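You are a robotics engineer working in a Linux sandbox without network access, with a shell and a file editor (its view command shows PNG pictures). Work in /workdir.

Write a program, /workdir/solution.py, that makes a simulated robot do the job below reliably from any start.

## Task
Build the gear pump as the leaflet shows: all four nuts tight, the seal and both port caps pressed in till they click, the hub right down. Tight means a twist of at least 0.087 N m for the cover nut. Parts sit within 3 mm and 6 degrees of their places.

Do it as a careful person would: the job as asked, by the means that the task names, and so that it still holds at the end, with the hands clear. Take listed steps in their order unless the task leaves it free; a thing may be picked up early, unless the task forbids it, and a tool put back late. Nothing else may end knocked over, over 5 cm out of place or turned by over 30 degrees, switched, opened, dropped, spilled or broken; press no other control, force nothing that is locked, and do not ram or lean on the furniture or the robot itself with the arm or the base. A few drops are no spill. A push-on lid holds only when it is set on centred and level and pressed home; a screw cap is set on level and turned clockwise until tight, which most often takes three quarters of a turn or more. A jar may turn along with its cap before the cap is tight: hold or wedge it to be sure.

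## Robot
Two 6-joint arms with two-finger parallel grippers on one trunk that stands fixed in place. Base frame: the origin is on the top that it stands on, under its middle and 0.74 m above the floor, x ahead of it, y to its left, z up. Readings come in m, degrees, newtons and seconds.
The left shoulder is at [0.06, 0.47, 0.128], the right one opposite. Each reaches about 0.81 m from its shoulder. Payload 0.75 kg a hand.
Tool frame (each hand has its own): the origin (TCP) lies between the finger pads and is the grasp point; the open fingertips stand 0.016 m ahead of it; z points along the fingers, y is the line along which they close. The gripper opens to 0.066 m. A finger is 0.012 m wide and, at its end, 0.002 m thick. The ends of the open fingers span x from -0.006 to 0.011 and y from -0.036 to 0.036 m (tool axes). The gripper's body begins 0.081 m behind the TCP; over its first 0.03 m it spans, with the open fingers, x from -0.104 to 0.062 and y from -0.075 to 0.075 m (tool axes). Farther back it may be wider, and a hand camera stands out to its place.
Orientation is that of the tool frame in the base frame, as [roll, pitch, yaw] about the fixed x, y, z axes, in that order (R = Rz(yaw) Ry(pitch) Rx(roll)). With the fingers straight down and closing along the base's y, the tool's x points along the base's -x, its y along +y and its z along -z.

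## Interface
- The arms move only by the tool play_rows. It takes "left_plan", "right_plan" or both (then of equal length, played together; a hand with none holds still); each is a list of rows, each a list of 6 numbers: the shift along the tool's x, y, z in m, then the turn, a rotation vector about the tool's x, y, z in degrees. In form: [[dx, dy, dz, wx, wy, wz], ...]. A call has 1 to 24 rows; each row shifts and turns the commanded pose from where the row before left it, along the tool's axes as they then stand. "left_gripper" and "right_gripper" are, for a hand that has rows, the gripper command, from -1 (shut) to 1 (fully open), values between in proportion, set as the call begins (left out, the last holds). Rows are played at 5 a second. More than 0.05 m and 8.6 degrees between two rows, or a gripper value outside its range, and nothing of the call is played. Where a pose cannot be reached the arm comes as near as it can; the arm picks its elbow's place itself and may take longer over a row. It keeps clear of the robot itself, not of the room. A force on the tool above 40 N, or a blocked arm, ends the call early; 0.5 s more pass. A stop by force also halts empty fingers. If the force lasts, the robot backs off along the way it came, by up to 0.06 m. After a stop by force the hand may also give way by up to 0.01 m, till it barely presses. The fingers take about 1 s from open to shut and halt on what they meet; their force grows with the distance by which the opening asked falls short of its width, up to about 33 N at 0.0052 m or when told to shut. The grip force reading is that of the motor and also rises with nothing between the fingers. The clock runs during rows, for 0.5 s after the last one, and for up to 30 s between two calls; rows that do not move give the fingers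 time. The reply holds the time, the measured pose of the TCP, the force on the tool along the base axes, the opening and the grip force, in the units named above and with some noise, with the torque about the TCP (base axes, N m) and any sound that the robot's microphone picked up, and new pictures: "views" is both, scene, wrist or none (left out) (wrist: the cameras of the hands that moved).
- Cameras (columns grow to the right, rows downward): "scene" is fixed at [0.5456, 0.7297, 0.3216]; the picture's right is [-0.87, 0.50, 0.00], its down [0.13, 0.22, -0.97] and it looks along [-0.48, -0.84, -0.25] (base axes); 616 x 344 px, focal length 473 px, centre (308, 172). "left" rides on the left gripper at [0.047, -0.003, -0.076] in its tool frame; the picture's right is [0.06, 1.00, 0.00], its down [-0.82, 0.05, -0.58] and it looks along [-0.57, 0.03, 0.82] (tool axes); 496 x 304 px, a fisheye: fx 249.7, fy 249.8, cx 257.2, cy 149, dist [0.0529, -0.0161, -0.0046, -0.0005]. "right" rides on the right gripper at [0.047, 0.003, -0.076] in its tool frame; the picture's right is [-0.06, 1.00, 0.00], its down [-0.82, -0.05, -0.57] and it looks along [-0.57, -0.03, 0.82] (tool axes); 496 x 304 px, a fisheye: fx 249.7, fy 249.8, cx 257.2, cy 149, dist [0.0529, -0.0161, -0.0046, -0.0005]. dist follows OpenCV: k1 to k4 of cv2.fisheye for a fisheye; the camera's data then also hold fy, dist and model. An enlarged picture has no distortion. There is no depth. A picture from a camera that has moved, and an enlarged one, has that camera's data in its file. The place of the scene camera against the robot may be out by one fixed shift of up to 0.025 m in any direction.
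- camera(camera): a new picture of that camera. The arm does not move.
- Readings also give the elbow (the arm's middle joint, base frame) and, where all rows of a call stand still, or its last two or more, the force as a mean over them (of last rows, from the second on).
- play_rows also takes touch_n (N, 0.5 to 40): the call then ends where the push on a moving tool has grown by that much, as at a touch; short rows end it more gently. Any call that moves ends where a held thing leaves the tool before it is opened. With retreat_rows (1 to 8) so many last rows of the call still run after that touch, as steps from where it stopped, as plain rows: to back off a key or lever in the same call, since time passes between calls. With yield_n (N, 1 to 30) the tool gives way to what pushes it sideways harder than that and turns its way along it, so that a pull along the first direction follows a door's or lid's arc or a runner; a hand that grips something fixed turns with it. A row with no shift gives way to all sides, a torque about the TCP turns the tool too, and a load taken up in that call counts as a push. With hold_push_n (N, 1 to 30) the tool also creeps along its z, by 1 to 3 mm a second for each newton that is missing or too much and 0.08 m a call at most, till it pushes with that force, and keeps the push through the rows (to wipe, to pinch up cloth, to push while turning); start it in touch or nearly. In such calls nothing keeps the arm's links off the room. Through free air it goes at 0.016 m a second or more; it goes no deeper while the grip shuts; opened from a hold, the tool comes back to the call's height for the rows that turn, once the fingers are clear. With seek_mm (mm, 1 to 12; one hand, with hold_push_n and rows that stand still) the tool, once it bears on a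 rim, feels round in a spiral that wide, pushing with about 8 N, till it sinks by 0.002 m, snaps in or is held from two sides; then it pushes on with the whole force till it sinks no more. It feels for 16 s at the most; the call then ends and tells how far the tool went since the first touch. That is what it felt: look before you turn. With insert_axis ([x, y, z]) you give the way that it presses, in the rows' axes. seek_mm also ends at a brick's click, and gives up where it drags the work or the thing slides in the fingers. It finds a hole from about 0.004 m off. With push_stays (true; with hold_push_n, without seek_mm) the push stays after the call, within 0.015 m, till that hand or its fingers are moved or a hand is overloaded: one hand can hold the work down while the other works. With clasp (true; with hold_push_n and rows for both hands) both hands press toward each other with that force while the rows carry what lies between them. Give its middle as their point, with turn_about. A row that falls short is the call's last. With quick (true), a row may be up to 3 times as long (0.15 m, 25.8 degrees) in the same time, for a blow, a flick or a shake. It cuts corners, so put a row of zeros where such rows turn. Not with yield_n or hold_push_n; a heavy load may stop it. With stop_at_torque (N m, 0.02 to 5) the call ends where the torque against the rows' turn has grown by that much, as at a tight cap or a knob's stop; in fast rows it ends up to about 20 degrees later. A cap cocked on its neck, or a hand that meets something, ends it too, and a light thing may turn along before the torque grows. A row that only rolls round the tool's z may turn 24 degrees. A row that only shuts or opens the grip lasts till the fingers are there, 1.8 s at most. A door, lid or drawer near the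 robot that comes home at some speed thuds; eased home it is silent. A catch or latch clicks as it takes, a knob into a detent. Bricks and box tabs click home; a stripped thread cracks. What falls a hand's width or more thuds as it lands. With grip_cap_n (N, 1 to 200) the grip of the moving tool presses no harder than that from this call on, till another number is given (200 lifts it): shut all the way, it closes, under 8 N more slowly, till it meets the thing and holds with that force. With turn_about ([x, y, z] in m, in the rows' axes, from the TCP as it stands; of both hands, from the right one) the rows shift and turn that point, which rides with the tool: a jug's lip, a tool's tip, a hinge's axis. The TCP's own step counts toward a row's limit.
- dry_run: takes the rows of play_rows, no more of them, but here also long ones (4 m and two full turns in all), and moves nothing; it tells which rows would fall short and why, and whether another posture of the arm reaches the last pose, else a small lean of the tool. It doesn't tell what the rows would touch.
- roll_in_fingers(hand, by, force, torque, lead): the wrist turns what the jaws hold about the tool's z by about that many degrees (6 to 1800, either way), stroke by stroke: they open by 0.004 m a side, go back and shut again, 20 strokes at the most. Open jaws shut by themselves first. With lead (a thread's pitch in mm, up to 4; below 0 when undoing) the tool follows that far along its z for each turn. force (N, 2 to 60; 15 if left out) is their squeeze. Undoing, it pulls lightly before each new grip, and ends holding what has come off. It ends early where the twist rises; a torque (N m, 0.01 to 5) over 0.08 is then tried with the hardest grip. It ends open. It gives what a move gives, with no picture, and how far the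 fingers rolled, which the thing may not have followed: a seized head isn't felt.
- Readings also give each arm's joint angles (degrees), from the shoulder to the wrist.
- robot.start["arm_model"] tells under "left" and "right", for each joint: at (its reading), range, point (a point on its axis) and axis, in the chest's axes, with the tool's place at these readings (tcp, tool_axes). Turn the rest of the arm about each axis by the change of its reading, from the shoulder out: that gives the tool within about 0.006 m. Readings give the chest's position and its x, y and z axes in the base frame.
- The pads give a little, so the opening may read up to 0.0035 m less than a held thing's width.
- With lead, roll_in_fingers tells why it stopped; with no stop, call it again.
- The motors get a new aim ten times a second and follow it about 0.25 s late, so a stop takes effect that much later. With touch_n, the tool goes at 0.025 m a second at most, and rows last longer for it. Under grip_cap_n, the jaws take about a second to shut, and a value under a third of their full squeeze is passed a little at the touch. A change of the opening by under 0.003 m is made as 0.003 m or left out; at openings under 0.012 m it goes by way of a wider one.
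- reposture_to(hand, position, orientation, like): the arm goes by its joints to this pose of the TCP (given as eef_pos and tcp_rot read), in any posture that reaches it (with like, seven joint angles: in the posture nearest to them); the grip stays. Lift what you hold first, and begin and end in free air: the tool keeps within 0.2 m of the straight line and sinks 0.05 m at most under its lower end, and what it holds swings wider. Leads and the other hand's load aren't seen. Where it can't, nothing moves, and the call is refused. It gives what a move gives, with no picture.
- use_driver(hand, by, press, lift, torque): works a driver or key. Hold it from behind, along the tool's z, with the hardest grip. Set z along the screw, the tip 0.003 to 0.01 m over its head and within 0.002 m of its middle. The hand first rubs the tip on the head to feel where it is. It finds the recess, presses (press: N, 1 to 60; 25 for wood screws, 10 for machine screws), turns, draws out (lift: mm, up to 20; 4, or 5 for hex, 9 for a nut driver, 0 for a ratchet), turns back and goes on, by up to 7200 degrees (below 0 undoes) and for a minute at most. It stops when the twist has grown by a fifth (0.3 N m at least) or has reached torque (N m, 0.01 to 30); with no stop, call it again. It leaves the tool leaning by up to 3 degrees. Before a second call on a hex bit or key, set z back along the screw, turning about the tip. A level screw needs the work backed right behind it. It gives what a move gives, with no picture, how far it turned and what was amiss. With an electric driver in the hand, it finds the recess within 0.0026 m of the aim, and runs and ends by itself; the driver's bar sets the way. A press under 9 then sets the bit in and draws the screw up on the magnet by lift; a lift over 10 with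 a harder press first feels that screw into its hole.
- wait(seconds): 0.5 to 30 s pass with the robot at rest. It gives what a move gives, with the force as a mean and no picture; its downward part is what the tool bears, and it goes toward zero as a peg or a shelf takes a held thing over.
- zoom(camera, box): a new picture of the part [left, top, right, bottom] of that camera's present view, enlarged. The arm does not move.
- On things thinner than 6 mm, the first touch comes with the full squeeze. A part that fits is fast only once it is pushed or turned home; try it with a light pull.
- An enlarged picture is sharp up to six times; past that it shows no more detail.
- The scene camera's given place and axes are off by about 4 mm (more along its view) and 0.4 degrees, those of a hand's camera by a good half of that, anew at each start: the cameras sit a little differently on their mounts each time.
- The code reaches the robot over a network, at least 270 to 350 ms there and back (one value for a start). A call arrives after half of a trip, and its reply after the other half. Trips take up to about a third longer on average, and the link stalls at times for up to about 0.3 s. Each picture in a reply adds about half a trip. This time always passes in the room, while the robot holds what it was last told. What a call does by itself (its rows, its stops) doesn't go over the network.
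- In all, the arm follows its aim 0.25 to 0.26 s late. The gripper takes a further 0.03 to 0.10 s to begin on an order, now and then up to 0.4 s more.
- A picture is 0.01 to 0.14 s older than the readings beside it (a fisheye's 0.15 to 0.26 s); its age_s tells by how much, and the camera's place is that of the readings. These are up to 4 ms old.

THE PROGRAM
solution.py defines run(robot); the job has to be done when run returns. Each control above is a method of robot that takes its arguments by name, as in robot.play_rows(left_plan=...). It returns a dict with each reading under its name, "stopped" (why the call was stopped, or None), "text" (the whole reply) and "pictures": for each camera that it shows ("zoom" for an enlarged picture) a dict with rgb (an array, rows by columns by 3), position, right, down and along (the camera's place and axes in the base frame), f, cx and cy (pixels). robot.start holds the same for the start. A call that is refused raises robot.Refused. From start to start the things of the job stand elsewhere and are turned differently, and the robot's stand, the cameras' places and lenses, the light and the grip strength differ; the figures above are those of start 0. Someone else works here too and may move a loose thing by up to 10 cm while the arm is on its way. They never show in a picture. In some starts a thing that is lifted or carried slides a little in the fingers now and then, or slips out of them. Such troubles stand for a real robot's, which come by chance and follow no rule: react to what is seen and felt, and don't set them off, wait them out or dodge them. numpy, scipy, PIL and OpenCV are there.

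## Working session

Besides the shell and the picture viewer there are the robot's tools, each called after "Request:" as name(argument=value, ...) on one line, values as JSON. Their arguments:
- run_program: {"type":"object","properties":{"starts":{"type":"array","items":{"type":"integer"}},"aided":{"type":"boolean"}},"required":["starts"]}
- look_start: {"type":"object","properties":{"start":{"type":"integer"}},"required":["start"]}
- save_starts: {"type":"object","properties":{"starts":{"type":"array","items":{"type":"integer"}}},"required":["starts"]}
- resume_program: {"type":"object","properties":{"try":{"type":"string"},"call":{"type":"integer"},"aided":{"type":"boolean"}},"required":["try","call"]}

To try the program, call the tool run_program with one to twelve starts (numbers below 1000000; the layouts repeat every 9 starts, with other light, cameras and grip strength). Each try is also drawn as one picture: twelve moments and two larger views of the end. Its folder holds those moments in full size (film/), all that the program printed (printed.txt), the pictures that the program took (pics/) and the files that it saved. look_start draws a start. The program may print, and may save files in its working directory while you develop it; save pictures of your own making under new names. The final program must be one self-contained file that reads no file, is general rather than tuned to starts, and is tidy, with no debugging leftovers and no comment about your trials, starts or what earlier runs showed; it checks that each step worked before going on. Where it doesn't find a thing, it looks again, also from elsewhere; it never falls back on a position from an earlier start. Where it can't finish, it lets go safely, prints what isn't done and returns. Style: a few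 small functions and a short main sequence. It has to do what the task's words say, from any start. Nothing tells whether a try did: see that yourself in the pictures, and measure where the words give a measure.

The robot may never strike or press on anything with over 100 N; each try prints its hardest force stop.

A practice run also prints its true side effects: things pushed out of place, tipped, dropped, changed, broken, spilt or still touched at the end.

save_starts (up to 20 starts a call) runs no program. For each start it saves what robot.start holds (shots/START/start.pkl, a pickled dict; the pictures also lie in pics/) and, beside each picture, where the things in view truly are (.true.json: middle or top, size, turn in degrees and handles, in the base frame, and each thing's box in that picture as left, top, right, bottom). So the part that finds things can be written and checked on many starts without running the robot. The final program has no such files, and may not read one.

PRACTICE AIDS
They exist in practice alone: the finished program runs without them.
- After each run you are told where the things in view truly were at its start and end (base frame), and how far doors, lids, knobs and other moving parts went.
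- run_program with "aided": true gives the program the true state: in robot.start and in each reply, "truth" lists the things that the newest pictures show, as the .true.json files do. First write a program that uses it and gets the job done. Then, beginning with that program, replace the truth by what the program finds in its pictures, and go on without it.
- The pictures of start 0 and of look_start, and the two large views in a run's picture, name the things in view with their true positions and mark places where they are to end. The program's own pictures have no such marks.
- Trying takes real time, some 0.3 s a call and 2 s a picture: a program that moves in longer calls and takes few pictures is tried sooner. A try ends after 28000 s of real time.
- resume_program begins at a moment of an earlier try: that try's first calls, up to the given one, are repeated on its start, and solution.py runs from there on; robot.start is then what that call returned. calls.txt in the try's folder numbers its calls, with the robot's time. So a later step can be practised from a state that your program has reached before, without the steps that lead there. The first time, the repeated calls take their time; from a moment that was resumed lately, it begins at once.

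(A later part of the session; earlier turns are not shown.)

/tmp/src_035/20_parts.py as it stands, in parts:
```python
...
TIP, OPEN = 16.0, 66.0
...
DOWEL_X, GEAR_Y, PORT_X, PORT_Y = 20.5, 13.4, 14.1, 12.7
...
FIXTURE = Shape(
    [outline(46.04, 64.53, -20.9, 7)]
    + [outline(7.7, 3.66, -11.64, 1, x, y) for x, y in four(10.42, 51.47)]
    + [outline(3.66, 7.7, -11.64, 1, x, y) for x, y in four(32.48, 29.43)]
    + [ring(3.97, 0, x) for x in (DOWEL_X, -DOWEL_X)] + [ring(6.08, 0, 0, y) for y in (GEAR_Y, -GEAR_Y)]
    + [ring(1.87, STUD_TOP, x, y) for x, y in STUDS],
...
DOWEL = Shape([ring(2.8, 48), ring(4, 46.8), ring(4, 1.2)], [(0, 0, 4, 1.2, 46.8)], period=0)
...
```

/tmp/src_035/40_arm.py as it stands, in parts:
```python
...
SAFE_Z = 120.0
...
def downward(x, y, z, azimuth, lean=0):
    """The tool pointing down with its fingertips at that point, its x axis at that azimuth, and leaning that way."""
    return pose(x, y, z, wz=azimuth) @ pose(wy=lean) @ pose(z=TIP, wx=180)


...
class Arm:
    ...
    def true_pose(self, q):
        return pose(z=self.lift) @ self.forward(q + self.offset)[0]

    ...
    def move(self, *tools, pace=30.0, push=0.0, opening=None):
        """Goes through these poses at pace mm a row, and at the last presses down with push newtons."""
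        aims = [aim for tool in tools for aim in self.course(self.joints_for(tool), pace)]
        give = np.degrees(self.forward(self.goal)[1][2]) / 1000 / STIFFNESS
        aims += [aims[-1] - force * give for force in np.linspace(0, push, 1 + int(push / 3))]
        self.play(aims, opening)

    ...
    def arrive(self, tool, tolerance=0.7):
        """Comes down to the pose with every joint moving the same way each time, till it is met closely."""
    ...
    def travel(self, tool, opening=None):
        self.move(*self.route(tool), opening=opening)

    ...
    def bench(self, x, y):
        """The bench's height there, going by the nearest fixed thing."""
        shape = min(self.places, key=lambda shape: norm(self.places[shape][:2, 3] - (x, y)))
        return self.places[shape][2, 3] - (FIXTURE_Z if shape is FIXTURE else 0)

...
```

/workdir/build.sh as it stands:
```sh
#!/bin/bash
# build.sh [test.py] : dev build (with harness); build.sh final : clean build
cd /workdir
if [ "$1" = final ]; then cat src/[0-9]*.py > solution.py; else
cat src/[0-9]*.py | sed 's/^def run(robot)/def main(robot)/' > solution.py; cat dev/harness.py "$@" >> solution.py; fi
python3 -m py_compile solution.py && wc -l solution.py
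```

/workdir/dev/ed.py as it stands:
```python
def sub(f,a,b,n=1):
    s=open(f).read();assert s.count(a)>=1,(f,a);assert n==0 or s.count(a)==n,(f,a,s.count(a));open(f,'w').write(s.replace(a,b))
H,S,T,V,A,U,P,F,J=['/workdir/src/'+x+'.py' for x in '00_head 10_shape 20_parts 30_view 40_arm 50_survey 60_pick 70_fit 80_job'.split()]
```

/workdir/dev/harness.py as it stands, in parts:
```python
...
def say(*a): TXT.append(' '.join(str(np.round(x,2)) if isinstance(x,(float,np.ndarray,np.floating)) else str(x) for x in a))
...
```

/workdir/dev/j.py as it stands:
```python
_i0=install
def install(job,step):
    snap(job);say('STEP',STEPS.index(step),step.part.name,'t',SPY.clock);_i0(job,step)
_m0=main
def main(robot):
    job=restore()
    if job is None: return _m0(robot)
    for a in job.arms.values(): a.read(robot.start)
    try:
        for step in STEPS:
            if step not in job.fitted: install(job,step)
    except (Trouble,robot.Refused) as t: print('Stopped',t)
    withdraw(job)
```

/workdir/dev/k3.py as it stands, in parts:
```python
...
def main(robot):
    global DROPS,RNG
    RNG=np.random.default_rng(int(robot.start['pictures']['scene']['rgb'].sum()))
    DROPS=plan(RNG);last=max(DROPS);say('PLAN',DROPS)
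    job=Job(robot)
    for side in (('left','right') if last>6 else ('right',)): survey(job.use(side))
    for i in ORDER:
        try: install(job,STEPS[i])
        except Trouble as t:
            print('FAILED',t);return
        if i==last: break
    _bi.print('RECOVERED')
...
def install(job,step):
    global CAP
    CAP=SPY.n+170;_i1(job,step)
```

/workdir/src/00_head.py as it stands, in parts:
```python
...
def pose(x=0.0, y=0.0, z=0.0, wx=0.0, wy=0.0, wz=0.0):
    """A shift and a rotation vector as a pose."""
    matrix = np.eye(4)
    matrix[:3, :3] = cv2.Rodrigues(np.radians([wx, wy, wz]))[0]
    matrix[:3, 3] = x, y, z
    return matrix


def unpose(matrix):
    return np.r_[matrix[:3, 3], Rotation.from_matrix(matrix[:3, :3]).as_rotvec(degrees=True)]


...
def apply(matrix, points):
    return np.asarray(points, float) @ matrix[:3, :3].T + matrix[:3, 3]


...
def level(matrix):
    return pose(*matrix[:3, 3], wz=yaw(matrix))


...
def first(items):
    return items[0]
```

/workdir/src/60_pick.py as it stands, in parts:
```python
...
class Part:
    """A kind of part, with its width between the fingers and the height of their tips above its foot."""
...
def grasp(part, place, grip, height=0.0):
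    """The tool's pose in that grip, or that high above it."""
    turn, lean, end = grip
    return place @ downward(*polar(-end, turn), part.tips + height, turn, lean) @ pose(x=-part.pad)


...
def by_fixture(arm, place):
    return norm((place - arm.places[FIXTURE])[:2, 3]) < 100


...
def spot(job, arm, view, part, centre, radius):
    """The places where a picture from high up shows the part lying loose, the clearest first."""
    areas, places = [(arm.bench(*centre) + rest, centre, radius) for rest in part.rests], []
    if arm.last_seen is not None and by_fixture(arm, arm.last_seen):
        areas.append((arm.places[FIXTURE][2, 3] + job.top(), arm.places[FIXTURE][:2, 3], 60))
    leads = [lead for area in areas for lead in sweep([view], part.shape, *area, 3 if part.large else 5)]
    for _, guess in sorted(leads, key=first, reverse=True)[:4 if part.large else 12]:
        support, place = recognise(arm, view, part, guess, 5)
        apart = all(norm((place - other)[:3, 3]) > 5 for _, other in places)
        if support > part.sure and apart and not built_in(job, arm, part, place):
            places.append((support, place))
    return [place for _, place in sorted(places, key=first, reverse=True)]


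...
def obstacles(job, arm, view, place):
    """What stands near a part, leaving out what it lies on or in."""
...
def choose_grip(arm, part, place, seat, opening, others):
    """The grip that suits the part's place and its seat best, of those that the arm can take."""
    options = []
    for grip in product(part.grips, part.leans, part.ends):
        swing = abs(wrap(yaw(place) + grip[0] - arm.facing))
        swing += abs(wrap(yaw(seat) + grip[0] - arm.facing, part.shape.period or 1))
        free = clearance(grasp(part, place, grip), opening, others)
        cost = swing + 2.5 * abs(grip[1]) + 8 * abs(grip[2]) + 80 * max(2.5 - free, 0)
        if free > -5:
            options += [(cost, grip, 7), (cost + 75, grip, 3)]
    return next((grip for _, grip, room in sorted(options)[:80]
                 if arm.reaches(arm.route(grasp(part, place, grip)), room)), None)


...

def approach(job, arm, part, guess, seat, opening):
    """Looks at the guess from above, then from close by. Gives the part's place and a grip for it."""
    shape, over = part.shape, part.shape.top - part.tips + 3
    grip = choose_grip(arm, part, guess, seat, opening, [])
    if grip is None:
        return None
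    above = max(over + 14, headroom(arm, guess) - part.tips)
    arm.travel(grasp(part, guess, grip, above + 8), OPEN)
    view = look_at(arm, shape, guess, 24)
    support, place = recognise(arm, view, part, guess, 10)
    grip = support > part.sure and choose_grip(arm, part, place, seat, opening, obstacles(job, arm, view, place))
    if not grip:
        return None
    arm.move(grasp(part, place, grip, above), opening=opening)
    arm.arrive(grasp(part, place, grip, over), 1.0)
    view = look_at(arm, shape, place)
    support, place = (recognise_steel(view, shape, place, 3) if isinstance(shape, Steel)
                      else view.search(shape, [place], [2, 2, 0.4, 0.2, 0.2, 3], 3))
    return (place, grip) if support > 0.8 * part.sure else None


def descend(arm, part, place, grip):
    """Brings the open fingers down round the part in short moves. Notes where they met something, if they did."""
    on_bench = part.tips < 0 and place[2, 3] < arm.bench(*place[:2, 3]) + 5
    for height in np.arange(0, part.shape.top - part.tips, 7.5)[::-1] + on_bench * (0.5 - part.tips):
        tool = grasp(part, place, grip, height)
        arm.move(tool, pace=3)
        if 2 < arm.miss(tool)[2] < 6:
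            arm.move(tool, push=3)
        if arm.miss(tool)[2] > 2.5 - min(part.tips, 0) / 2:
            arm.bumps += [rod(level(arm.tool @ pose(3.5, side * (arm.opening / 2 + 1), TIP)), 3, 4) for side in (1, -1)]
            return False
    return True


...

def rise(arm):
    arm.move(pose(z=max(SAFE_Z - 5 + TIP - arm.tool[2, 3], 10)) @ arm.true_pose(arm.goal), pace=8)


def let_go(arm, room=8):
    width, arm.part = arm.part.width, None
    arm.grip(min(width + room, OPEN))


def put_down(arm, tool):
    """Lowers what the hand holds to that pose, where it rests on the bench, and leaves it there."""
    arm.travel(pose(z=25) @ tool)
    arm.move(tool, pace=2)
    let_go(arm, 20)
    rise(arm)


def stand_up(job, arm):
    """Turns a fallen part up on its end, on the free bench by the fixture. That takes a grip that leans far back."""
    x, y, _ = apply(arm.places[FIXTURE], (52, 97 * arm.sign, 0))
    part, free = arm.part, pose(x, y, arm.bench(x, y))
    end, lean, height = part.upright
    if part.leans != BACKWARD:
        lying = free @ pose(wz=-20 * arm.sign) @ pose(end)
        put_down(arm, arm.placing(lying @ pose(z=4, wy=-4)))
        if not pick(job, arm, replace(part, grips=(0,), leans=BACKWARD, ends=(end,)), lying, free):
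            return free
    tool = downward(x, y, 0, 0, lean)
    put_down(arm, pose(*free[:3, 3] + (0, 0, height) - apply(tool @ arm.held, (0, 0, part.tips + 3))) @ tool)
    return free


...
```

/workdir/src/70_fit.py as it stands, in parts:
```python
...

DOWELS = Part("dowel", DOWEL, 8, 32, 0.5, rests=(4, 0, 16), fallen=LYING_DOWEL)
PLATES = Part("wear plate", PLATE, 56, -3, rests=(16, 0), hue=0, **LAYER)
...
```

View /tmp/a.png

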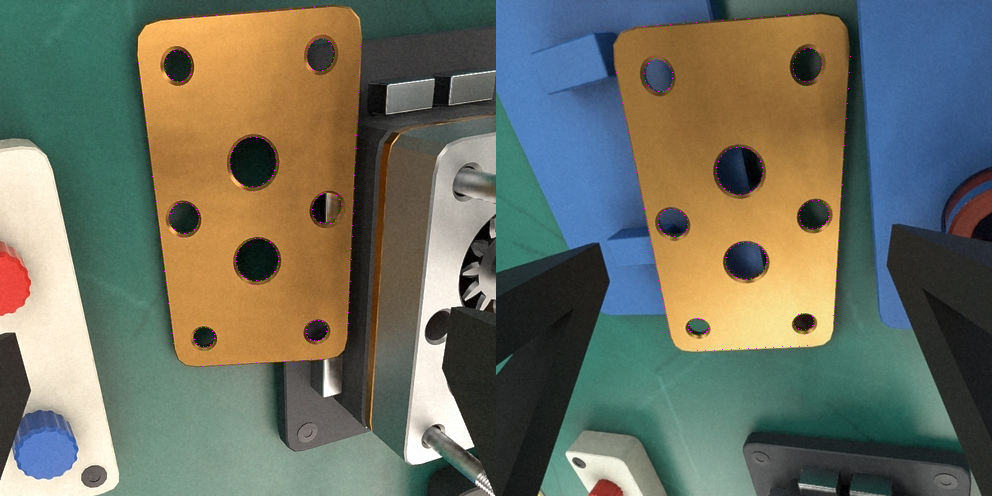

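```bash
cd /workdir/dev; python3 - <<'E'
from ed import *
sub(P,'''def approach(job, arm, part, guess, seat, opening):''','''def rise(arm):
    arm.move(pose(z=max(SAFE_Z - 5 + TIP - arm.tool[2, 3], 10)) @ arm.true_pose(arm.goal), pace=8)


def free_spot(arm):
    """A place on the bench between the fixture and the trays."""
    x, y, _ = apply(arm.places[FIXTURE], (52, 97 * arm.sign, 0))
    return pose(x, y, arm.bench(x, y))


def drag(arm, part, place, others):
    """Hooks a layer that leaves the fingers no room by a shaft's hole, and pulls it out onto the free bench."""
    hole = level(place @ pose(0, -GEAR_Y, part.shape.top))
    grip = choose_grip(arm, HOOK, hole, hole, 0, others)
    if grip and hole[2, 3] < arm.places[FIXTURE][2, 3] + part.shape.top:
        tool = grasp(HOOK, hole, grip)
        arm.travel(pose(z=25) @ tool, 0)
        arm.arrive(pose(z=12) @ tool)
        arm.move(tool, pose(*(free_spot(arm) - place)[:3, 3]) @ tool, pace=3)
        rise(arm)


def approach(job, arm, part, guess, seat, opening):''')
sub(P,'''def rise(arm):
    arm.move(pose(z=max(SAFE_Z - 5 + TIP - arm.tool[2, 3], 10)) @ arm.true_pose(arm.goal), pace=8)


def let_go''','''def let_go''')
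sub(P,'''    grip = support > part.sure and choose_grip(arm, part, place, seat, opening, obstacles(job, arm, view, place))
    if not grip:
        return None
''','''    if support <= part.sure:
        return None
    others = obstacles(job, arm, view, place)
    grip = choose_grip(arm, part, place, seat, opening, others)
    if grip is None:
        if part.large:
            drag(arm, part, place, others)
        return None
''')
sub(P,'''    x, y, _ = apply(arm.places[FIXTURE], (52, 97 * arm.sign, 0))
    part, free = arm.part, pose(x, y, arm.bench(x, y))
''','''    part, free = arm.part, free_spot(arm)
''')
sub(P,"tool = downward(x, y, 0, 0, lean)","tool = downward(*free[:2, 3], 0, 0, lean)")
sub(P,"            places.append((support, place))","            places.append((support + (part.large and by_fixture(arm, place)), place))")
sub(P,"shows the part lying loose, the clearest first.","shows the part lying loose: first a layer that is in the way.")
sub(F,'''DOWELS = Part("dowel"''','''HOOK = Part("hole", DOWEL, 0, -4, 0, leans=(0,), pad=3.5)
DOWELS = Part("dowel"''')
E
cd ..; cat > dev/k3b.py <<'E'
ORDER=2,3,6;DIST=40,190
def plan(r): return [int(r.choice([2,6])),6]
_d0=drag
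def drag(arm,part,place,others):
    say('DRAG',np.round(unpose(place)));_d0(arm,part,place,others)
E
sed -i 's/DROPS=plan(RNG);/DROPS=sorted(set(plan(RNG)));/' dev/k3.py; sed -i 's/CAP=SPY.n+170/CAP=SPY.n+110/' dev/k3.py
./build.sh dev/j.py dev/k3.py dev/k3b.py; awk '{ if (length($0)>120) print FILENAME": "FNR": "length($0) }' src/*.py
```

```text
1540 solution.py
```

Request:
run_program(starts=[610,611,612,613,614,615,616,617], aided=true)

```text
start 610: the program ran to its end; ended at 587 s after 244 calls; force stops 0; side effects: none; picture: runs/037_start610/film.png
truly, at the start (base frame, m): drive gear middle [0.069, -0.275, 0.045], turned 90.0 degrees; idler gear middle [0.069, -0.21, 0.027], turned 90.0 degrees; dowel pin middle [0.02, -0.242, 0.028], turned 90.0 degrees; wear plate middle [0.162, -0.295, 0.018], turned 92.0 degrees; dowel pin middle [0.02, -0.178, 0.028], turned 90.0 degrees; wear plate middle [0.17, -0.171, 0.018], turned 90.0 degrees; thick washer middle [0.123, 0.171, 0.018], turned 90.0 degrees; thick washer middle [0.123, 0.217, 0.018], turned 90.0 degrees; thick washer middle [0.123, 0.263, 0.018], turned 90.0 degrees; thick washer middle [0.123, 0.309, 0.018], turned 90.0 degrees; gear case middle [0.257, -0.138, 0.01], turned 75.0 degrees; front cover middle [-0.006, 0.215, 0.01], turned 106.0 degrees; coupling hub middle [0.074, 0.269, 0.011], turned 90.0 degrees; cover nut middle [0.175, 0.184, 0.013], turned 105.0 degrees; cover nut middle [0.154, 0.213, 0.013], turned 88.0 degrees; cover nut middle [0.178, 0.241, 0.013], turned 91.0 degrees
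truly, at the end (base frame, m): drive gear middle [0.069, -0.275, 0.045], turned 90.0 degrees; idler gear middle [0.069, -0.21, 0.027], turned 90.0 degrees; dowel pin middle [0.02, -0.242, 0.028], turned 90.0 degrees; wear plate middle [0.115, 0.015, 0.032], turned 89.0 degrees; dowel pin middle [0.02, -0.178, 0.028], turned 90.0 degrees; wear plate middle [0.164, -0.084, 0.002], turned -179.0 degrees; thick washer middle [0.123, 0.171, 0.018], turned 90.0 degrees; thick washer middle [0.123, 0.217, 0.018], turned 90.0 degrees; thick washer middle [0.123, 0.263, 0.018], turned 90.0 degrees; thick washer middle [0.123, 0.309, 0.018], turned 90.0 degrees; gear case middle [0.115, 0.016, 0.044], turned 90.0 degrees; front cover middle [-0.006, 0.215, 0.01], turned 106.0 degrees; coupling hub middle [0.074, 0.269, 0.011], turned 90.0 degrees; cover nut middle [0.175, 0.184, 0.013], turned 105.0 degrees; cover nut middle [0.154, 0.213, 0.013], turned 88.0 degrees; cover nut middle [0.178, 0.241, 0.013], turned 91.0 degrees
[46] dropped; trying again
[147] dropped; trying again
d, guess, seat) for kind, guess in leads(job, arm, part)):
                                ~~~~^^^^^^^^^^^^^^^^^^^^^^^^^^^^^
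  File "solution.py", line 1530, in pick
    if SPY.n>CAP: raise Enough()
                  ^^^^^^^^^^^^^^
<run_path>.Enough

calls 244 clock 587.0 real 652

start 611: the program ran to its end; ended at 341 s after 145 calls; force stops 0; side effects: none; picture: runs/037_start611/film.png
truly, at the start (base frame, m): drive gear middle [0.069, -0.275, 0.045], turned 90.0 degrees; idler gear middle [0.069, -0.21, 0.027], turned 90.0 degrees; dowel pin middle [0.02, -0.242, 0.028], turned 90.0 degrees; wear plate middle [0.17, -0.299, 0.018], turned 90.0 degrees; dowel pin middle [0.02, -0.178, 0.028], turned 90.0 degrees; wear plate middle [0.167, -0.169, 0.018], turned 92.0 degrees; thick washer middle [0.123, 0.171, 0.018], turned 90.0 degrees; thick washer middle [0.123, 0.217, 0.018], turned 90.0 degrees; thick washer middle [0.123, 0.263, 0.018], turned 90.0 degrees; thick washer middle [0.123, 0.309, 0.018], turned 90.0 degrees; gear case middle [0.26, -0.227, 0.01], turned 63.0 degrees; front cover middle [0.014, 0.181, 0.01], turned 92.0 degrees; coupling hub middle [0.066, 0.318, 0.011], turned 60.0 degrees; cover nut middle [0.167, 0.171, 0.021], turned 90.0 degrees; cover nut middle [0.169, 0.233, 0.013], turned 88.0 degrees; cover nut middle [0.172, 0.277, 0.013], turned 92.0 degrees
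truly, at the end (base frame, m): drive gear middle [0.069, -0.275, 0.045], turned 90.0 degrees; idler gear middle [0.069, -0.21, 0.027], turned 90.0 degrees; dowel pin middle [0.02, -0.242, 0.028], turned 90.0 degrees; wear plate middle [0.115, 0.016, 0.032], turned 90.0 degrees; dowel pin middle [0.02, -0.178, 0.028], turned 90.0 degrees; wear plate middle [0.115, 0.015, 0.056], turned 90.0 degrees; thick washer middle [0.123, 0.171, 0.018], turned 90.0 degrees; thick washer middle [0.123, 0.217, 0.018], turned 90.0 degrees; thick washer middle [0.123, 0.263, 0.018], turned 90.0 degrees; thick washer middle [0.123, 0.309, 0.018], turned 90.0 degrees; gear case middle [0.115, 0.016, 0.044], turned 90.0 degrees; front cover middle [0.014, 0.181, 0.01], turned 92.0 degrees; coupling hub middle [0.066, 0.318, 0.011], turned 60.0 degrees; cover nut middle [0.167, 0.171, 0.021], turned 90.0 degrees; cover nut middle [0.169, 0.233, 0.013], turned 88.0 degrees; cover nut middle [0.172, 0.277, 0.013], turned 92.0 degrees
[108] dropped; trying again
RECOVERED
calls 145 clock 340.2 real 415

start 612: the program ran to its end; ended at 336 s after 141 calls; force stops 0; side effects: none; picture: runs/037_start612/film.png
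truly, at the start (base frame, m): drive gear middle [0.069, -0.275, 0.045], turned 90.0 degrees; idler gear middle [0.069, -0.21, 0.027], turned 90.0 degrees; dowel pin middle [0.02, -0.242, 0.028], turned 90.0 degrees; wear plate middle [0.17, -0.299, 0.018], turned 90.0 degrees; dowel pin middle [0.02, -0.178, 0.028], turned 90.0 degrees; wear plate middle [0.175, -0.166, 0.018], turned 93.0 degrees; thick washer middle [0.123, 0.171, 0.018], turned 90.0 degrees; thick washer middle [0.123, 0.217, 0.018], turned 90.0 degrees; thick washer middle [0.123, 0.263, 0.018], turned 90.0 degrees; thick washer middle [0.123, 0.309, 0.018], turned 90.0 degrees; gear case middle [0.265, -0.132, 0.01], turned 88.0 degrees; front cover middle [0.063, 0.146, 0.01], turned 99.0 degrees; coupling hub middle [0.055, 0.271, 0.011], turned 113.0 degrees; cover nut middle [0.158, 0.177, 0.013], turned 84.0 degrees; cover nut middle [0.18, 0.223, 0.013], turned 81.0 degrees; cover nut middle [0.155, 0.273, 0.013], turned 91.0 degrees
truly, at the end (base frame, m): drive gear middle [0.069, -0.275, 0.045], turned 90.0 degrees; idler gear middle [0.069, -0.21, 0.027], turned 90.0 degrees; dowel pin middle [0.02, -0.242, 0.028], turned 90.0 degrees; wear plate middle [0.115, 0.016, 0.032], turned 90.0 degrees; dowel pin middle [0.02, -0.178, 0.028], turned 90.0 degrees; wear plate middle [0.115, 0.016, 0.056], turned 90.0 degrees; thick washer middle [0.123, 0.171, 0.018], turned 90.0 degrees; thick washer middle [0.123, 0.217, 0.018], turned 90.0 degrees; thick washer middle [0.123, 0.263, 0.018], turned 90.0 degrees; thick washer middle [0.123, 0.309, 0.018], turned 90.0 degrees; gear case middle [0.115, 0.016, 0.044], turned 90.0 degrees; front cover middle [0.063, 0.146, 0.01], turned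 99.0 degrees; coupling hub middle [0.055, 0.271, 0.011], turned 113.0 degrees; cover nut middle [0.158, 0.177, 0.013], turned 84.0 degrees; cover nut middle [0.18, 0.223, 0.013], turned 81.0 degrees; cover nut middle [0.155, 0.273, 0.013], turned 91.0 degrees
[108] dropped; trying again
RECOVERED
calls 141 clock 334.9 real 417

start 613: the program ran to its end; ended at 588 s after 240 calls; force stops 0; side effects: none; picture: runs/037_start613/film.png
truly, at the start (base frame, m): drive gear middle [0.069, -0.275, 0.045], turned 90.0 degrees; idler gear middle [0.069, -0.21, 0.027], turned 90.0 degrees; wear plate middle [0.174, -0.298, 0.018], turned 89.0 degrees; wear plate middle [0.169, -0.169, 0.018], turned 88.0 degrees; gear case middle [0.29, -0.146, 0.01], turned 102.0 degrees; front cover middle [-0.026, 0.144, 0.01], turned 88.0 degrees; coupling hub middle [0.079, 0.271, 0.011], turned 116.0 degrees; cover nut middle [0.139, 0.173, 0.013], turned 98.0 degrees; cover nut middle [0.167, 0.217, 0.021], turned 90.0 degrees; cover nut middle [0.158, 0.243, 0.013], turned 88.0 degrees; cover nut middle [0.159, 0.27, 0.013], turned 100.0 degrees; shaft seal middle [0.069, -0.146, 0.02], turned 90.0 degrees; port cap middle [0.245, -0.01, 0.018], turned 90.0 degrees; port cap middle [0.245, 0.04, 0.018], turned 90.0 degrees; nut driver middle [0.21, 0.203, 0.015], turned -92.0 degrees
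truly, at the end (base frame, m): drive gear middle [0.069, -0.275, 0.045], turned 90.0 degrees; idler gear middle [0.069, -0.21, 0.027], turned 90.0 degrees; dowel pin middle [0.02, -0.242, 0.028], turned 90.0 degrees; wear plate middle [0.174, -0.065, 0.007], turned 81.0 degrees; dowel pin middle [0.02, -0.178, 0.028], turned 90.0 degrees; wear plate middle [0.114, 0.014, 0.032], turned 90.0 degrees; gear case middle [0.114, 0.015, 0.044], turned 90.0 degrees; front cover middle [-0.026, 0.144, 0.01], turned 88.0 degrees; coupling hub middle [0.079, 0.271, 0.011], turned 116.0 degrees; cover nut middle [0.139, 0.173, 0.013], turned 98.0 degrees; cover nut middle [0.167, 0.217, 0.021], turned 90.0 degrees; cover nut middle [0.158, 0.243, 0.013], turned 88.0 degrees; cover nut middle [0.159, 0.27, 0.013], turned 100.0 degrees; shaft seal middle [0.069, -0.146, 0.02], turned 90.0 degrees; port cap middle [0.245, -0.01, 0.018], turned 90.0 degrees; port cap middle [0.245, 0.04, 0.018], turned 90.0 degrees
[44] dropped; trying again
d, guess, seat) for kind, guess in leads(job, arm, part)):
                                ~~~~^^^^^^^^^^^^^^^^^^^^^^^^^^^^^
  File "solution.py", line 1530, in pick
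    if SPY.n>CAP: raise Enough()
                  ^^^^^^^^^^^^^^
<run_path>.Enough

calls 240 clock 587.4 real 634

start 614: the program ran to its end; ended at 351 s after 147 calls; force stops 0; side effects: none; picture: runs/037_start614/film.png
truly, at the start (base frame, m): drive gear middle [0.069, -0.275, 0.045], turned 90.0 degrees; idler gear middle [0.069, -0.21, 0.027], turned 90.0 degrees; dowel pin middle [0.02, -0.242, 0.028], turned 90.0 degrees; wear plate middle [0.17, -0.299, 0.018], turned 90.0 degrees; dowel pin middle [0.02, -0.178, 0.028], turned 90.0 degrees; wear plate middle [0.164, -0.168, 0.018], turned 85.0 degrees; thick washer middle [0.123, 0.171, 0.018], turned 90.0 degrees; thick washer middle [0.123, 0.217, 0.018], turned 90.0 degrees; thick washer middle [0.123, 0.263, 0.018], turned 90.0 degrees; thick washer middle [0.123, 0.309, 0.018], turned 90.0 degrees; gear case middle [0.267, -0.21, 0.01], turned 97.0 degrees; front cover middle [-0.014, 0.212, 0.01], turned 118.0 degrees; coupling hub middle [0.074, 0.294, 0.011], turned 80.0 degrees; cover nut middle [0.177, 0.192, 0.013], turned 92.0 degrees; cover nut middle [0.157, 0.235, 0.013], turned 83.0 degrees; cover nut middle [0.171, 0.281, 0.013], turned 104.0 degrees
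truly, at the end (base frame, m): drive gear middle [0.069, -0.275, 0.045], turned 90.0 degrees; idler gear middle [0.069, -0.21, 0.027], turned 90.0 degrees; dowel pin middle [0.02, -0.242, 0.028], turned 90.0 degrees; wear plate middle [0.115, 0.016, 0.032], turned 89.0 degrees; dowel pin middle [0.02, -0.178, 0.028], turned 90.0 degrees; wear plate middle [0.114, 0.015, 0.056], turned 90.0 degrees; thick washer middle [0.123, 0.171, 0.018], turned 90.0 degrees; thick washer middle [0.123, 0.217, 0.018], turned 90.0 degrees; thick washer middle [0.123, 0.263, 0.018], turned 90.0 degrees; thick washer middle [0.123, 0.309, 0.018], turned 90.0 degrees; gear case middle [0.115, 0.016, 0.044], turned 90.0 degrees; front cover middle [-0.014, 0.212, 0.01], turned 118.0 degrees; coupling hub middle [0.074, 0.294, 0.011], turned 80.0 degrees; cover nut middle [0.177, 0.192, 0.013], turned 92.0 degrees; cover nut middle [0.157, 0.235, 0.013], turned 83.0 degrees; cover nut middle [0.171, 0.281, 0.013], turned 104.0 degrees
[111] dropped; trying again
RECOVERED
calls 147 clock 350.5 real 443

start 615: the program ran to its end; ended at 557 s after 227 calls; force stops 0; side effects: none; picture: runs/037_start615/film.png
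truly, at the start (base frame, m): drive gear middle [0.069, -0.275, 0.045], turned 90.0 degrees; idler gear middle [0.069, -0.21, 0.027], turned 90.0 degrees; dowel pin middle [0.02, -0.242, 0.028], turned 90.0 degrees; wear plate middle [0.17, -0.299, 0.018], turned 90.0 degrees; dowel pin middle [0.02, -0.178, 0.028], turned 90.0 degrees; wear plate middle [0.157, -0.184, 0.017], turned 89.0 degrees; thick washer middle [0.123, 0.171, 0.018], turned 90.0 degrees; thick washer middle [0.123, 0.217, 0.018], turned 90.0 degrees; thick washer middle [0.123, 0.263, 0.018], turned 90.0 degrees; thick washer middle [0.123, 0.309, 0.018], turned 90.0 degrees; gear case middle [0.248, -0.118, 0.01], turned 99.0 degrees; front cover middle [-0.039, 0.118, 0.01], turned 65.0 degrees; coupling hub middle [0.081, 0.215, 0.011], turned 98.0 degrees; cover nut middle [0.157, 0.167, 0.013], turned 80.0 degrees; cover nut middle [0.166, 0.232, 0.013], turned -20.0 degrees; cover nut middle [0.171, 0.247, 0.013], turned -34.0 degrees
truly, at the end (base frame, m): drive gear middle [0.069, -0.275, 0.045], turned 90.0 degrees; idler gear middle [0.069, -0.21, 0.027], turned 90.0 degrees; dowel pin middle [0.02, -0.242, 0.028], turned 90.0 degrees; wear plate middle [0.114, 0.015, 0.032], turned 90.0 degrees; dowel pin middle [0.02, -0.178, 0.028], turned 90.0 degrees; wear plate middle [0.115, 0.016, 0.056], turned 90.0 degrees; thick washer middle [0.123, 0.171, 0.018], turned 90.0 degrees; thick washer middle [0.123, 0.217, 0.018], turned 90.0 degrees; thick washer middle [0.123, 0.263, 0.018], turned 90.0 degrees; thick washer middle [0.123, 0.309, 0.018], turned 90.0 degrees; gear case middle [0.115, 0.016, 0.044], turned 90.0 degrees; front cover middle [-0.039, 0.118, 0.01],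 turned 65.0 degrees; coupling hub middle [0.081, 0.215, 0.011], turned 98.0 degrees; cover nut middle [0.157, 0.167, 0.013], turned 80.0 degrees; cover nut middle [0.166, 0.232, 0.013], turned -20.0 degrees; cover nut middle [0.171, 0.247, 0.013], turned -34.0 degrees
[45] dropped; trying again
[189] dropped; trying again
RECOVERED
calls 227 clock 556.1 real 660

start 616: the program ran to its end; ended at 343 s after 137 calls; force stops 3, the hardest at 50 N; side effects: none; picture: runs/037_start616/film.png
truly, at the start (base frame, m): drive gear middle [0.069, -0.275, 0.045], turned 90.0 degrees; idler gear middle [0.069, -0.21, 0.027], turned 90.0 degrees; wear plate middle [0.169, -0.305, 0.018], turned 87.0 degrees; wear plate middle [0.17, -0.171, 0.018], turned 90.0 degrees; thick washer middle [0.123, 0.171, 0.018], turned 90.0 degrees; thick washer middle [0.123, 0.217, 0.018], turned 90.0 degrees; thick washer middle [0.123, 0.263, 0.018], turned 90.0 degrees; thick washer middle [0.123, 0.309, 0.018], turned 90.0 degrees; gear case middle [0.269, -0.094, 0.01], turned 111.0 degrees; front cover middle [0.002, 0.153, 0.01], turned 67.0 degrees; coupling hub middle [0.033, 0.282, 0.011], turned 89.0 degrees; cover nut middle [0.181, 0.23, 0.013], turned 84.0 degrees; cover nut middle [0.175, 0.277, 0.013], turned 70.0 degrees; cover nut middle [0.167, 0.309, 0.021], turned 90.0 degrees; shaft seal middle [0.069, -0.146, 0.02], turned 90.0 degrees; port cap middle [0.245, -0.01, 0.018], turned 90.0 degrees
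truly, at the end (base frame, m): drive gear middle [0.069, -0.275, 0.045], turned 90.0 degrees; idler gear middle [0.069, -0.21, 0.027], turned 90.0 degrees; dowel pin middle [0.02, -0.242, 0.028], turned 90.0 degrees; wear plate middle [0.133, -0.128, 0.012], turned 80.0 degrees; dowel pin middle [0.02, -0.178, 0.028], turned 90.0 degrees; wear plate middle [0.155, -0.177, 0.016], turned 64.0 degrees; thick washer middle [0.123, 0.171, 0.018], turned 90.0 degrees; thick washer middle [0.123, 0.217, 0.018], turned 90.0 degrees; thick washer middle [0.123, 0.263, 0.018], turned 90.0 degrees; thick washer middle [0.123, 0.309, 0.018], turned 90.0 degrees; gear case middle [0.269, -0.094, 0.01], turned 111.0 degrees; front cover middle [0.002, 0.153, 0.01], turned 67.0 degrees; coupling hub middle [0.033, 0.282, 0.011], turned 89.0 degrees; cover nut middle [0.167, 0.171, 0.021], turned 90.0 degrees; cover nut middle [0.181, 0.23, 0.013], turned 84.0 degrees; cover nut middle [0.175, 0.277, 0.013], turned 70.0 degrees
[44] dropped; trying again
[72] the right arm had to stop: stopped in row 12 (right hand): the force on the tool passed its limit at 42 N (the readings are from after the stop); the commanded pose is now the measured one; trying again
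[117] the right arm had to stop: stopped in row 5 (right hand): the force on the tool passed its limit at 50 N (the readings are from after the stop); the commanded pose is now the measured one; trying again
[130] the right arm had to stop: stopped in row 5 (right hand): the force on the tool passed its limit at 48 N (the readings are from after the stop); the commanded pose is now the measured one; trying again
d, guess, seat) for kind, guess in leads(job, arm, part)):
                                ~~~~^^^^^^^^^^^^^^^^^^^^^^^^^^^^^
  File "solution.py", line 1530, in pick
    if SPY.n>CAP: raise Enough()
                  ^^^^^^^^^^^^^^
<run_path>.Enough

calls 137 clock 342.1 real 366

start 617: the program ran to its end; ended at 388 s after 169 calls; force stops 0; side effects: none; picture: runs/037_start617/film.png
truly, at the start (base frame, m): drive gear middle [0.069, -0.275, 0.045], turned 90.0 degrees; idler gear middle [0.069, -0.21, 0.027], turned 90.0 degrees; dowel pin middle [0.02, -0.242, 0.028], turned 90.0 degrees; wear plate middle [0.17, -0.299, 0.018], turned 90.0 degrees; wear plate middle [0.179, -0.17, 0.018], turned 92.0 degrees; thick washer middle [0.123, 0.171, 0.018], turned 90.0 degrees; thick washer middle [0.123, 0.217, 0.018], turned 90.0 degrees; thick washer middle [0.123, 0.263, 0.018], turned 90.0 degrees; thick washer middle [0.123, 0.309, 0.018], turned 90.0 degrees; gear case middle [0.274, -0.197, 0.01], turned 96.0 degrees; front cover middle [0.012, 0.148, 0.01], turned 69.0 degrees; coupling hub middle [0.001, 0.334, 0.011], turned 100.0 degrees; cover nut middle [0.158, 0.178, 0.013], turned 104.0 degrees; cover nut middle [0.172, 0.23, 0.013], turned 78.0 degrees; cover nut middle [0.158, 0.259, 0.013], turned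 84.0 degrees; cover nut middle [0.177, 0.309, 0.013], turned 100.0 degrees
truly, at the end (base frame, m): drive gear middle [0.069, -0.275, 0.045], turned 90.0 degrees; idler gear middle [0.069, -0.21, 0.027], turned 90.0 degrees; dowel pin middle [0.02, -0.242, 0.028], turned 90.0 degrees; wear plate middle [0.115, 0.015, 0.032], turned -90.0 degrees; wear plate middle [0.115, 0.015, 0.056], turned 90.0 degrees; thick washer middle [0.123, 0.171, 0.018], turned 90.0 degrees; thick washer middle [0.123, 0.217, 0.018], turned 90.0 degrees; thick washer middle [0.123, 0.263, 0.018], turned 90.0 degrees; thick washer middle [0.123, 0.309, 0.018], turned 90.0 degrees; gear case middle [0.114, 0.015, 0.044], turned 90.0 degrees; front cover middle [0.012, 0.148, 0.01], turned 69.0 degrees; coupling hub middle [0.001, 0.334, 0.011], turned 100.0 degrees; cover nut middle [0.158, 0.178, 0.013], turned 104.0 degrees; cover nut middle [0.172, 0.23, 0.013], turned 78.0 degrees; cover nut middle [0.158, 0.259, 0.013], turned 84.0 degrees; cover nut middle [0.177, 0.309, 0.013], turned 100.0 degrees
[45] dropped; trying again
[136] dropped; trying again
RECOVERED
calls 169 clock 387.4 real 452
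```

```bash
cd /workdir; for s in 610 613 615 616; do echo "== $s"; grep -E "^(DROP|TRUE|DRAG|STEP|TROUBLE)|SPOT|GRIP|PICK" runs/037_start$s/trace.txt | awk '/^DROP/{d=1} d' | cut -c1-130 | grep -v "\[\] cpu" | sed 's/ cpu.*//' | head -34 | tr '\n' '|' | tr -s ' '; echo; done
```

```text
== 610
DROP at [ 13. -84. 88.]|TRUE [('wear plate', (55.0, -186.0, 18.0), 0), ('wear plate', (65.0, -62.0, 6.0), 170)]|TROUBLE dropped; trying again| SPOT PLATE [125. -65.] [[179.0, -42.0, 2.0], [166.0, -167.0, 17.0]]| GRIP wear plate (90, 0, 0) clear 9.0| GRIP wear plate (90, 0, -22) clear 2.46| PICK wear plate True|STEP 3 gear case t 201.8| SPOT CASE [ 140 -280] [[259.0, -136.0, 4.0]]| GRIP gear case (90, 0, 0) clear 9.0| GRIP gear case (90, 0, 0) clear 9.0| PICK gear case True|STEP 6 wear plate t 300.5| SPOT PLATE [ 140 -280] [[172.0, -167.0, 20.0], [172.0, -164.0, 15.0]]| GRIP wear plate (270, 0, 0) clear 9.0| GRIP wear plate (270, 0, 0) clear 9.0| PICK wear plate True|DROP at [ 20. -71. 95.]|TRUE [('wear plate', (-35.0, -98.0, 2.0), 180), ('wear plate', (-1.0, 0.0, 32.0), 180)]|TROUBLE dropped; trying again| SPOT PLATE [131. -52.] [[78.0, -77.0, 1.0]]| GRIP wear plate (90, 0, 0) clear 9.0| GRIP wear plate None clear None|DRAG [ 78. -79. -1. -0. -0. 94.]| GRIP hole (180, 0, 0) clear 9.0| PICK wear plate False| SPOT PLATE [131. -52.] [[161.0, -80.0, 1.0]]| GRIP wear plate (270, 0, 0) clear 9.0| GRIP wear plate (270, 26, 0) clear 2.05| PICK wear plate False| SPOT PLATE [131. -52.] [[161.0, -80.0, 1.0]]| GRIP wear plate (90, 0, 0) clear 9.0| GRIP wear plate (270, 0, -22) clear 5.32| PICK wear plate False|
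== 613
DROP at [ 13. -86. 92.]|TRUE [('wear plate', (54.0, -184.0, 18.0), 0), ('wear plate', (71.0, -27.0, 6.0), 171)]|TROUBLE dropped; trying again| SPOT PLATE [138. -73.] [[195.0, -14.0, 4.0], [176.0, -171.0, 16.0]]| GRIP wear plate (270, 0, 0) clear 9.0| GRIP wear plate None clear None|DRAG [195. -14. 3. 0. 9. -0.]| GRIP hole (270, 0, 0) clear 9.0| PICK wear plate False| GRIP wear plate (90, 0, 0) clear 9.0| GRIP wear plate (90, 0, 0) clear 9.0| PICK wear plate True|STEP 3 gear case t 223.6| SPOT CASE [ 140 -120] [[298.0, -150.0, 1.0]]| GRIP gear case (270, 0, 0) clear 9.0| GRIP gear case (270, 0, 0) clear 9.0| PICK gear case True|STEP 6 wear plate t 316.1| SPOT PLATE [ 140 -280] [[182.0, -70.0, 9.0]]| GRIP wear plate (90, 0, 0) clear 9.0| GRIP wear plate (90, 14, 0) clear 4.39| PICK wear plate False| SPOT PLATE [ 140 -280] [[183.0, -70.0, 9.0]]| GRIP wear plate (90, 0, 0) clear 9.0| GRIP wear plate (90, 0, -22) clear 9.0| PICK wear plate False| SPOT PLATE [ 140 -280] [[183.0, -70.0, 9.0]]| GRIP wear plate (90, 0, 0) clear 9.0| GRIP wear plate (90, 0, 0) clear -3.85| PICK wear plate False| SPOT PLATE [ 140 -120] [[182.0, -67.0, 5.0]]| GRIP wear plate (90, 0, 0) clear 9.0| GRIP wear plate (90, 0, 0) clear -3.66| PICK wear plate False|
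== 615
DROP at [ 7. -48. 90.]|TRUE [('wear plate', (42.0, -199.0, 17.0), 17), ('wear plate', (46.0, -99.0, 5.0), 5)]|TROUBLE dropped; trying again| SPOT PLATE [115. -35.] [[155.0, -85.0, 1.0]]| GRIP wear plate (90, 0, 0) clear 9.0| GRIP wear plate (90, 14, -22) clear 4.65| PICK wear plate True|STEP 3 gear case t 328.7| SPOT CASE [ 140 -280] [[244.0, -120.0, 0.0]]| GRIP gear case (270, 0, 0) clear 9.0| GRIP gear case (270, 0, 0) clear 9.0| PICK gear case True|STEP 6 wear plate t 420.3| SPOT PLATE [ 140 -280] [[151.0, -186.0, 17.0], [151.0, -183.0, 11.0]]| GRIP wear plate (270, 0, 0) clear 9.0| GRIP wear plate (270, 0, 0) clear 9.0| PICK wear plate True|DROP at [ 20. -93. 96.]|TRUE [('wear plate', (-1.0, 0.0, 32.0), 0), ('wear plate', (26.0, -113.0, 9.0), 1)]|TROUBLE dropped; trying again| SPOT PLATE [128. -79.] [[135.0, -99.0, 7.0]]| GRIP wear plate (90, 0, 0) clear 9.0| GRIP wear plate (90, 0, 0) clear 9.0| PICK wear plate True|
== 616
DROP at [ 20. -135. 91.]|TRUE [('wear plate', (17.0, -138.0, 12.0), 21), ('wear plate', (46.0, -191.0, 19.0), 19)]|TROUBLE dropped; trying again| SPOT PLATE [ 142. -125.] [[136.0, -128.0, 9.0]]| GRIP wear plate (90, 0, 0) clear 9.0| GRIP wear plate (90, 14, 22) clear 6.25| PICK wear plate False| SPOT PLATE [ 142. -125.] [[136.0, -128.0, 9.0]]| GRIP wear plate (90, 0, 0) clear 9.0| GRIP wear plate (90, -26, 0) clear -0.35|TROUBLE the right arm had to stop: stopped in row 12 (right hand): the force on the tool passed its limit at 42 N (the readings ar| SPOT PLATE [ 138. -129.] [[136.0, -127.0, 9.0]]| GRIP wear plate (90, 0, 0) clear 9.0| GRIP wear plate (90, -26, 0) clear -0.14| PICK wear plate False| SPOT PLATE [ 138. -129.] [[142.0, -132.0, 11.0]]| GRIP wear plate (90, 0, 0) clear 9.0| GRIP wear plate (90, -14, 0) clear -4.61| PICK wear plate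 False| SPOT PLATE [ 138. -129.] [[137.0, -132.0, 10.0]]| GRIP wear plate (90, 0, 0) clear 9.0| GRIP wear plate (90, 0, 22) clear -3.52|TROUBLE the right arm had to stop: stopped in row 5 (right hand): the force on the tool passed its limit at 50 N (the readings are| SPOT PLATE [ 145. -133.] [[137.0, -132.0, 9.0]]| GRIP wear plate (90, 0, 0) clear 9.0| GRIP wear plate (90, 0, 22) clear -3.66|TROUBLE the right arm had to stop: stopped in row 5 (right hand): the force on the tool passed its limit at 48 N (the readings are| SPOT PLATE [ 145. -133.] [[137.0, -132.0, 10.0]]|
```

```bash
cd /workdir; awk '/^DRAG/{d=1} d' runs/037_start610/trace.txt | grep -v "search@\|reach" | sed -n 1,26p | cut -c1-130| tr -s ' '; echo; awk '/^STEP 6/{d=1} d' runs/037_start613/trace.txt | grep -v "search@\|reach" | sed -n 4,32p | cut -c1-130 | tr -s ' '
```

```text
DRAG [ 78. -79. -1. -0. -0. 94.]
 GRIP hole (180, 0, 0) clear 9.0 cpu 0.05
 161 t375.5 r mv [ 91.1 -74.6 23.8] err [-0.9 -0.6 0.4] [0.6 0.3 0. ] F [0.1, 1.2, 2.2] w 0.0 
 164 t384.4 r ARR [ 91.1 -74.6 10.8] err [-0.1 -0.1 -1.2] [-0.1 0.1 -0.3] F [0.4, 1.5, 2.3] w 0.0 
 166 t395.5 r mv [175.4 -74.2 -1.9] err [-18.6 3. 2.8] [0.3 1. 1.3] F [-9.8, -5.8, 8.4] w 0.0 
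 167 t400.8 r mv [175.4 -74.2 112.2] err [ 1.3 -2.7 -3.9] [-0.3 0.1 -0.2] F [0.1, 0.0, -3.5] w 0.0 
 PICK wear plate False
 168 t403.4 r mv [ 140. -101.8 220. ] err [-2.7 -0.9 -2.5] [-0.4 0.2 -0.1] F [0.7, -0.8, -3.8] w 65.5 
 169 look f387
 SPOT PLATE [131. -52.] [[161.0, -80.0, 1.0]] cpu 3.59
 GRIP wear plate (270, 0, 0) clear 9.0 cpu 0.03
 172 t414.6 r mv [157.6 -79.9 29.6] err [1.5 0.4 0.2] [ 0. 0.2 -0.5] F [0.2, 1.1, 1.8] w 65.5 
 173 look f426
 GRIP wear plate (270, 26, 0) clear 2.05 cpu 0.06
 175 t418.6 r mv [159.3 -79.3 21.4] err [ 0.4 -1.5 -2.6] [-0.2 -0.4 -0.3] F [-2.7, -6.1, 0.7] w 65.5 
 181 t438.7 r ARR [159.3 -79.3 7.4] err [1.6 1.4 4. ] [ 0.7 -0.3 0.2] F [6.5, -0.8, 27.7] w 66.0 
 182 look f432
 183 t441.1 r mv [159.7 -79.7 2. ] err [1.4 1.8 9.5] [ 1. -0.4 -0.4] F [3.0, -0.5, 18.3] w 65.8 
 184 t442.9 r mv [159.7 -79.8 10. ] err [0.6 0.2 1.5] [ 0.3 -0.5 -0.5] F [1.3, 1.1, -2.6] w 65.5 
 PICK wear plate False
 186 t450.7 r mv [ 140. -101.8 220. ] err [-3.1 -0.8 -2.2] [-0.1 0.2 0.1] F [0.5, 0.2, -1.5] w 65.5 
 187 look f389
 SPOT PLATE [131. -52.] [[161.0, -80.0, 1.0]] cpu 3.42
 GRIP wear plate (90, 0, 0) clear 9.0 cpu 0.03
 190 t461.6 r mv [164. -80.1 29.8] err [ 0.7 -1. -1.5] [ 0. -0.2 -0.7] F [0.7, 0.9, 3.1] w 65.5 
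 191 look f422

 SPOT PLATE [ 140 -280] [[182.0, -70.0, 9.0]] cpu 5.33
 GRIP wear plate (90, 0, 0) clear 9.0 cpu 0.04
 131 t333.6 r mv [188.2 -67.5 37. ] err [-0.7 -0.7 2. ] [ 0. -0.1 0.4] F [-0.4, 0.2, 2.0] w 63.7 
 132 look f434
 GRIP wear plate (90, 14, 0) clear 4.39 cpu 0.05
 134 t337.4 r mv [187.2 -64.6 26.2] err [-1.1 -0.3 1.6] [0.2 0. 0.3] F [1.9, 6.0, -1.9] w 63.7 
 136 t343.5 r ARR [184.7 -64.2 12.4] err [-0.5 0.5 1. ] [ 0.2 -0.1 0. ] F [0.4, 0.1, 3.3] w 63.7 
 137 look f424
 138 t346.9 r mv [183.2 -64.4 2.9] err [-0.8 0.1 6.7] [0.4 0.2 0.1] F [-2.6, -6.6, 16.5] w 65.3 
 139 t349.0 r mv [183.2 -64.4 14.4] err [-0.6 -0.7 0.7] [ 0.1 -0.1 -0.4] F [0.6, 1.0, -3.2] w 66.0 
 PICK wear plate False
 140 t354.4 r mv [ 140. -330. 220.] err [ 2.1 -2.7 2.2] [ 0.5 -0.1 -0.4] F [-0.4, 3.0, 2.6] w 66.0 
 141 look f389
 SPOT PLATE [ 140 -280] [[183.0, -70.0, 9.0]] cpu 5.22
 GRIP wear plate (90, 0, 0) clear 9.0 cpu 0.03
 143 t365.9 r mv [188.5 -67.4 36.9] err [ 0.1 -0.8 1.7] [0.1 0. 0.1] F [1.4, 0.3, 2.2] w 66.0 
 144 look f432
 GRIP wear plate (90, 0, -22) clear 9.0 cpu 0.05
 146 t369.3 r mv [183.1 -86.5 24.7] err [ 1. -1.2 -0.2] [ 0.1 -0.1 -0.2] F [2.1, 7.1, -0.7] w 66.0 
 148 t375.5 r ARR [180.6 -86.1 11. ] err [0.1 0.2 0.2] [ 0. -0.1 -0.2] F [1.0, 0.0, 1.4] w 66.0 
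 149 look f464
 150 t378.6 r mv [179.6 -85.9 2. ] err [ 0.7 -0.2 5.2] [-0.1 0. -0.2] F [1.2, -2.4, 15.0] w 65.8 
 151 t380.3 r mv [179.6 -85.9 2. ] err [ 0.9 -0.2 5.1] [-0. -0.1 -0.2] F [0.3, -2.3, 15.7] w 65.3 {'push': 3}
 152 t382.4 r mv [179.6 -85.9 13.5] err [-0.3 -0.4 -1.6] [-0. -0. -0.2] F [0.7, 0.3, -3.7] w 66.0 
 PICK wear plate False
 153 t387.5 r mv [ 140. -330. 220.] err [ 2.1 -1.4 3.9] [ 0.4 -0. -0.7] F [-0.1, 3.6, 2.3] w 66.0 
 154 look f390
 SPOT PLATE [ 140 -280] [[183.0, -70.0, 9.0]] cpu 5.05
 GRIP wear plate (90, 0, 0) clear 9.0 cpu 0.03
```

```bash
cd /workdir/dev; python3 - <<'E'
from ed import *
sub(P,'''def free_spot(arm):
    """A place on the bench between the fixture and the trays."""
    x, y, _ = apply(arm.places[FIXTURE], (52, 97 * arm.sign, 0))
''','''def free_spot(arm, ahead, aside):
    """A place on the bench, that far from the fixture on this arm's side."""
    x, y, _ = apply(arm.places[FIXTURE], (ahead, aside * arm.sign, 0))
''')
sub(P,"arm.part, free_spot(arm)","arm.part, free_spot(arm, 52, 97)")
sub(P,'''pulls it out onto the free bench."""
    hole = level(place @ pose(0, -GEAR_Y, part.shape.top))
''','''pulls it toward the free bench."""
    hole, way = level(place @ pose(0, -GEAR_Y, part.shape.top)), (free_spot(arm, 95, 90) - place)[:3, 3]
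''')
sub(P,"arm.move(tool, pose(*(free_spot(arm) - place)[:3, 3]) @ tool, pace=3)","arm.move(tool, pose(*way / max(1, norm(way) / 100)) @ tool, pace=3)")
sub(P,"        if free > -5:\n","        if free > (-1 if part.large else -5):\n")
sub(P,'''    on_bench = part.tips < 0 and place[2, 3] < arm.bench(*place[:2, 3]) + 5
    for height in np.arange(0, part.shape.top - part.tips, 7.5)[::-1] + on_bench * (0.5 - part.tips):
''','''    ends = apply(grasp(part, place, grip), [(part.pad, side * arm.opening / 2, TIP) for side in (1, -1)])
    spare = max(arm.bench(*place[:2, 3]) + 0.5 - ends[:, 2].min(), 0) * (part.tips < 0)
    for height in np.arange(0, part.shape.top - part.tips, 7.5)[::-1] + spare:
''')
E
cd ..; ./build.sh dev/j.py dev/k3.py dev/k3b.py; awk '{ if (length($0)>120) print FILENAME": "FNR": "length($0) }' src/*.py
```

```text
1541 solution.py
```

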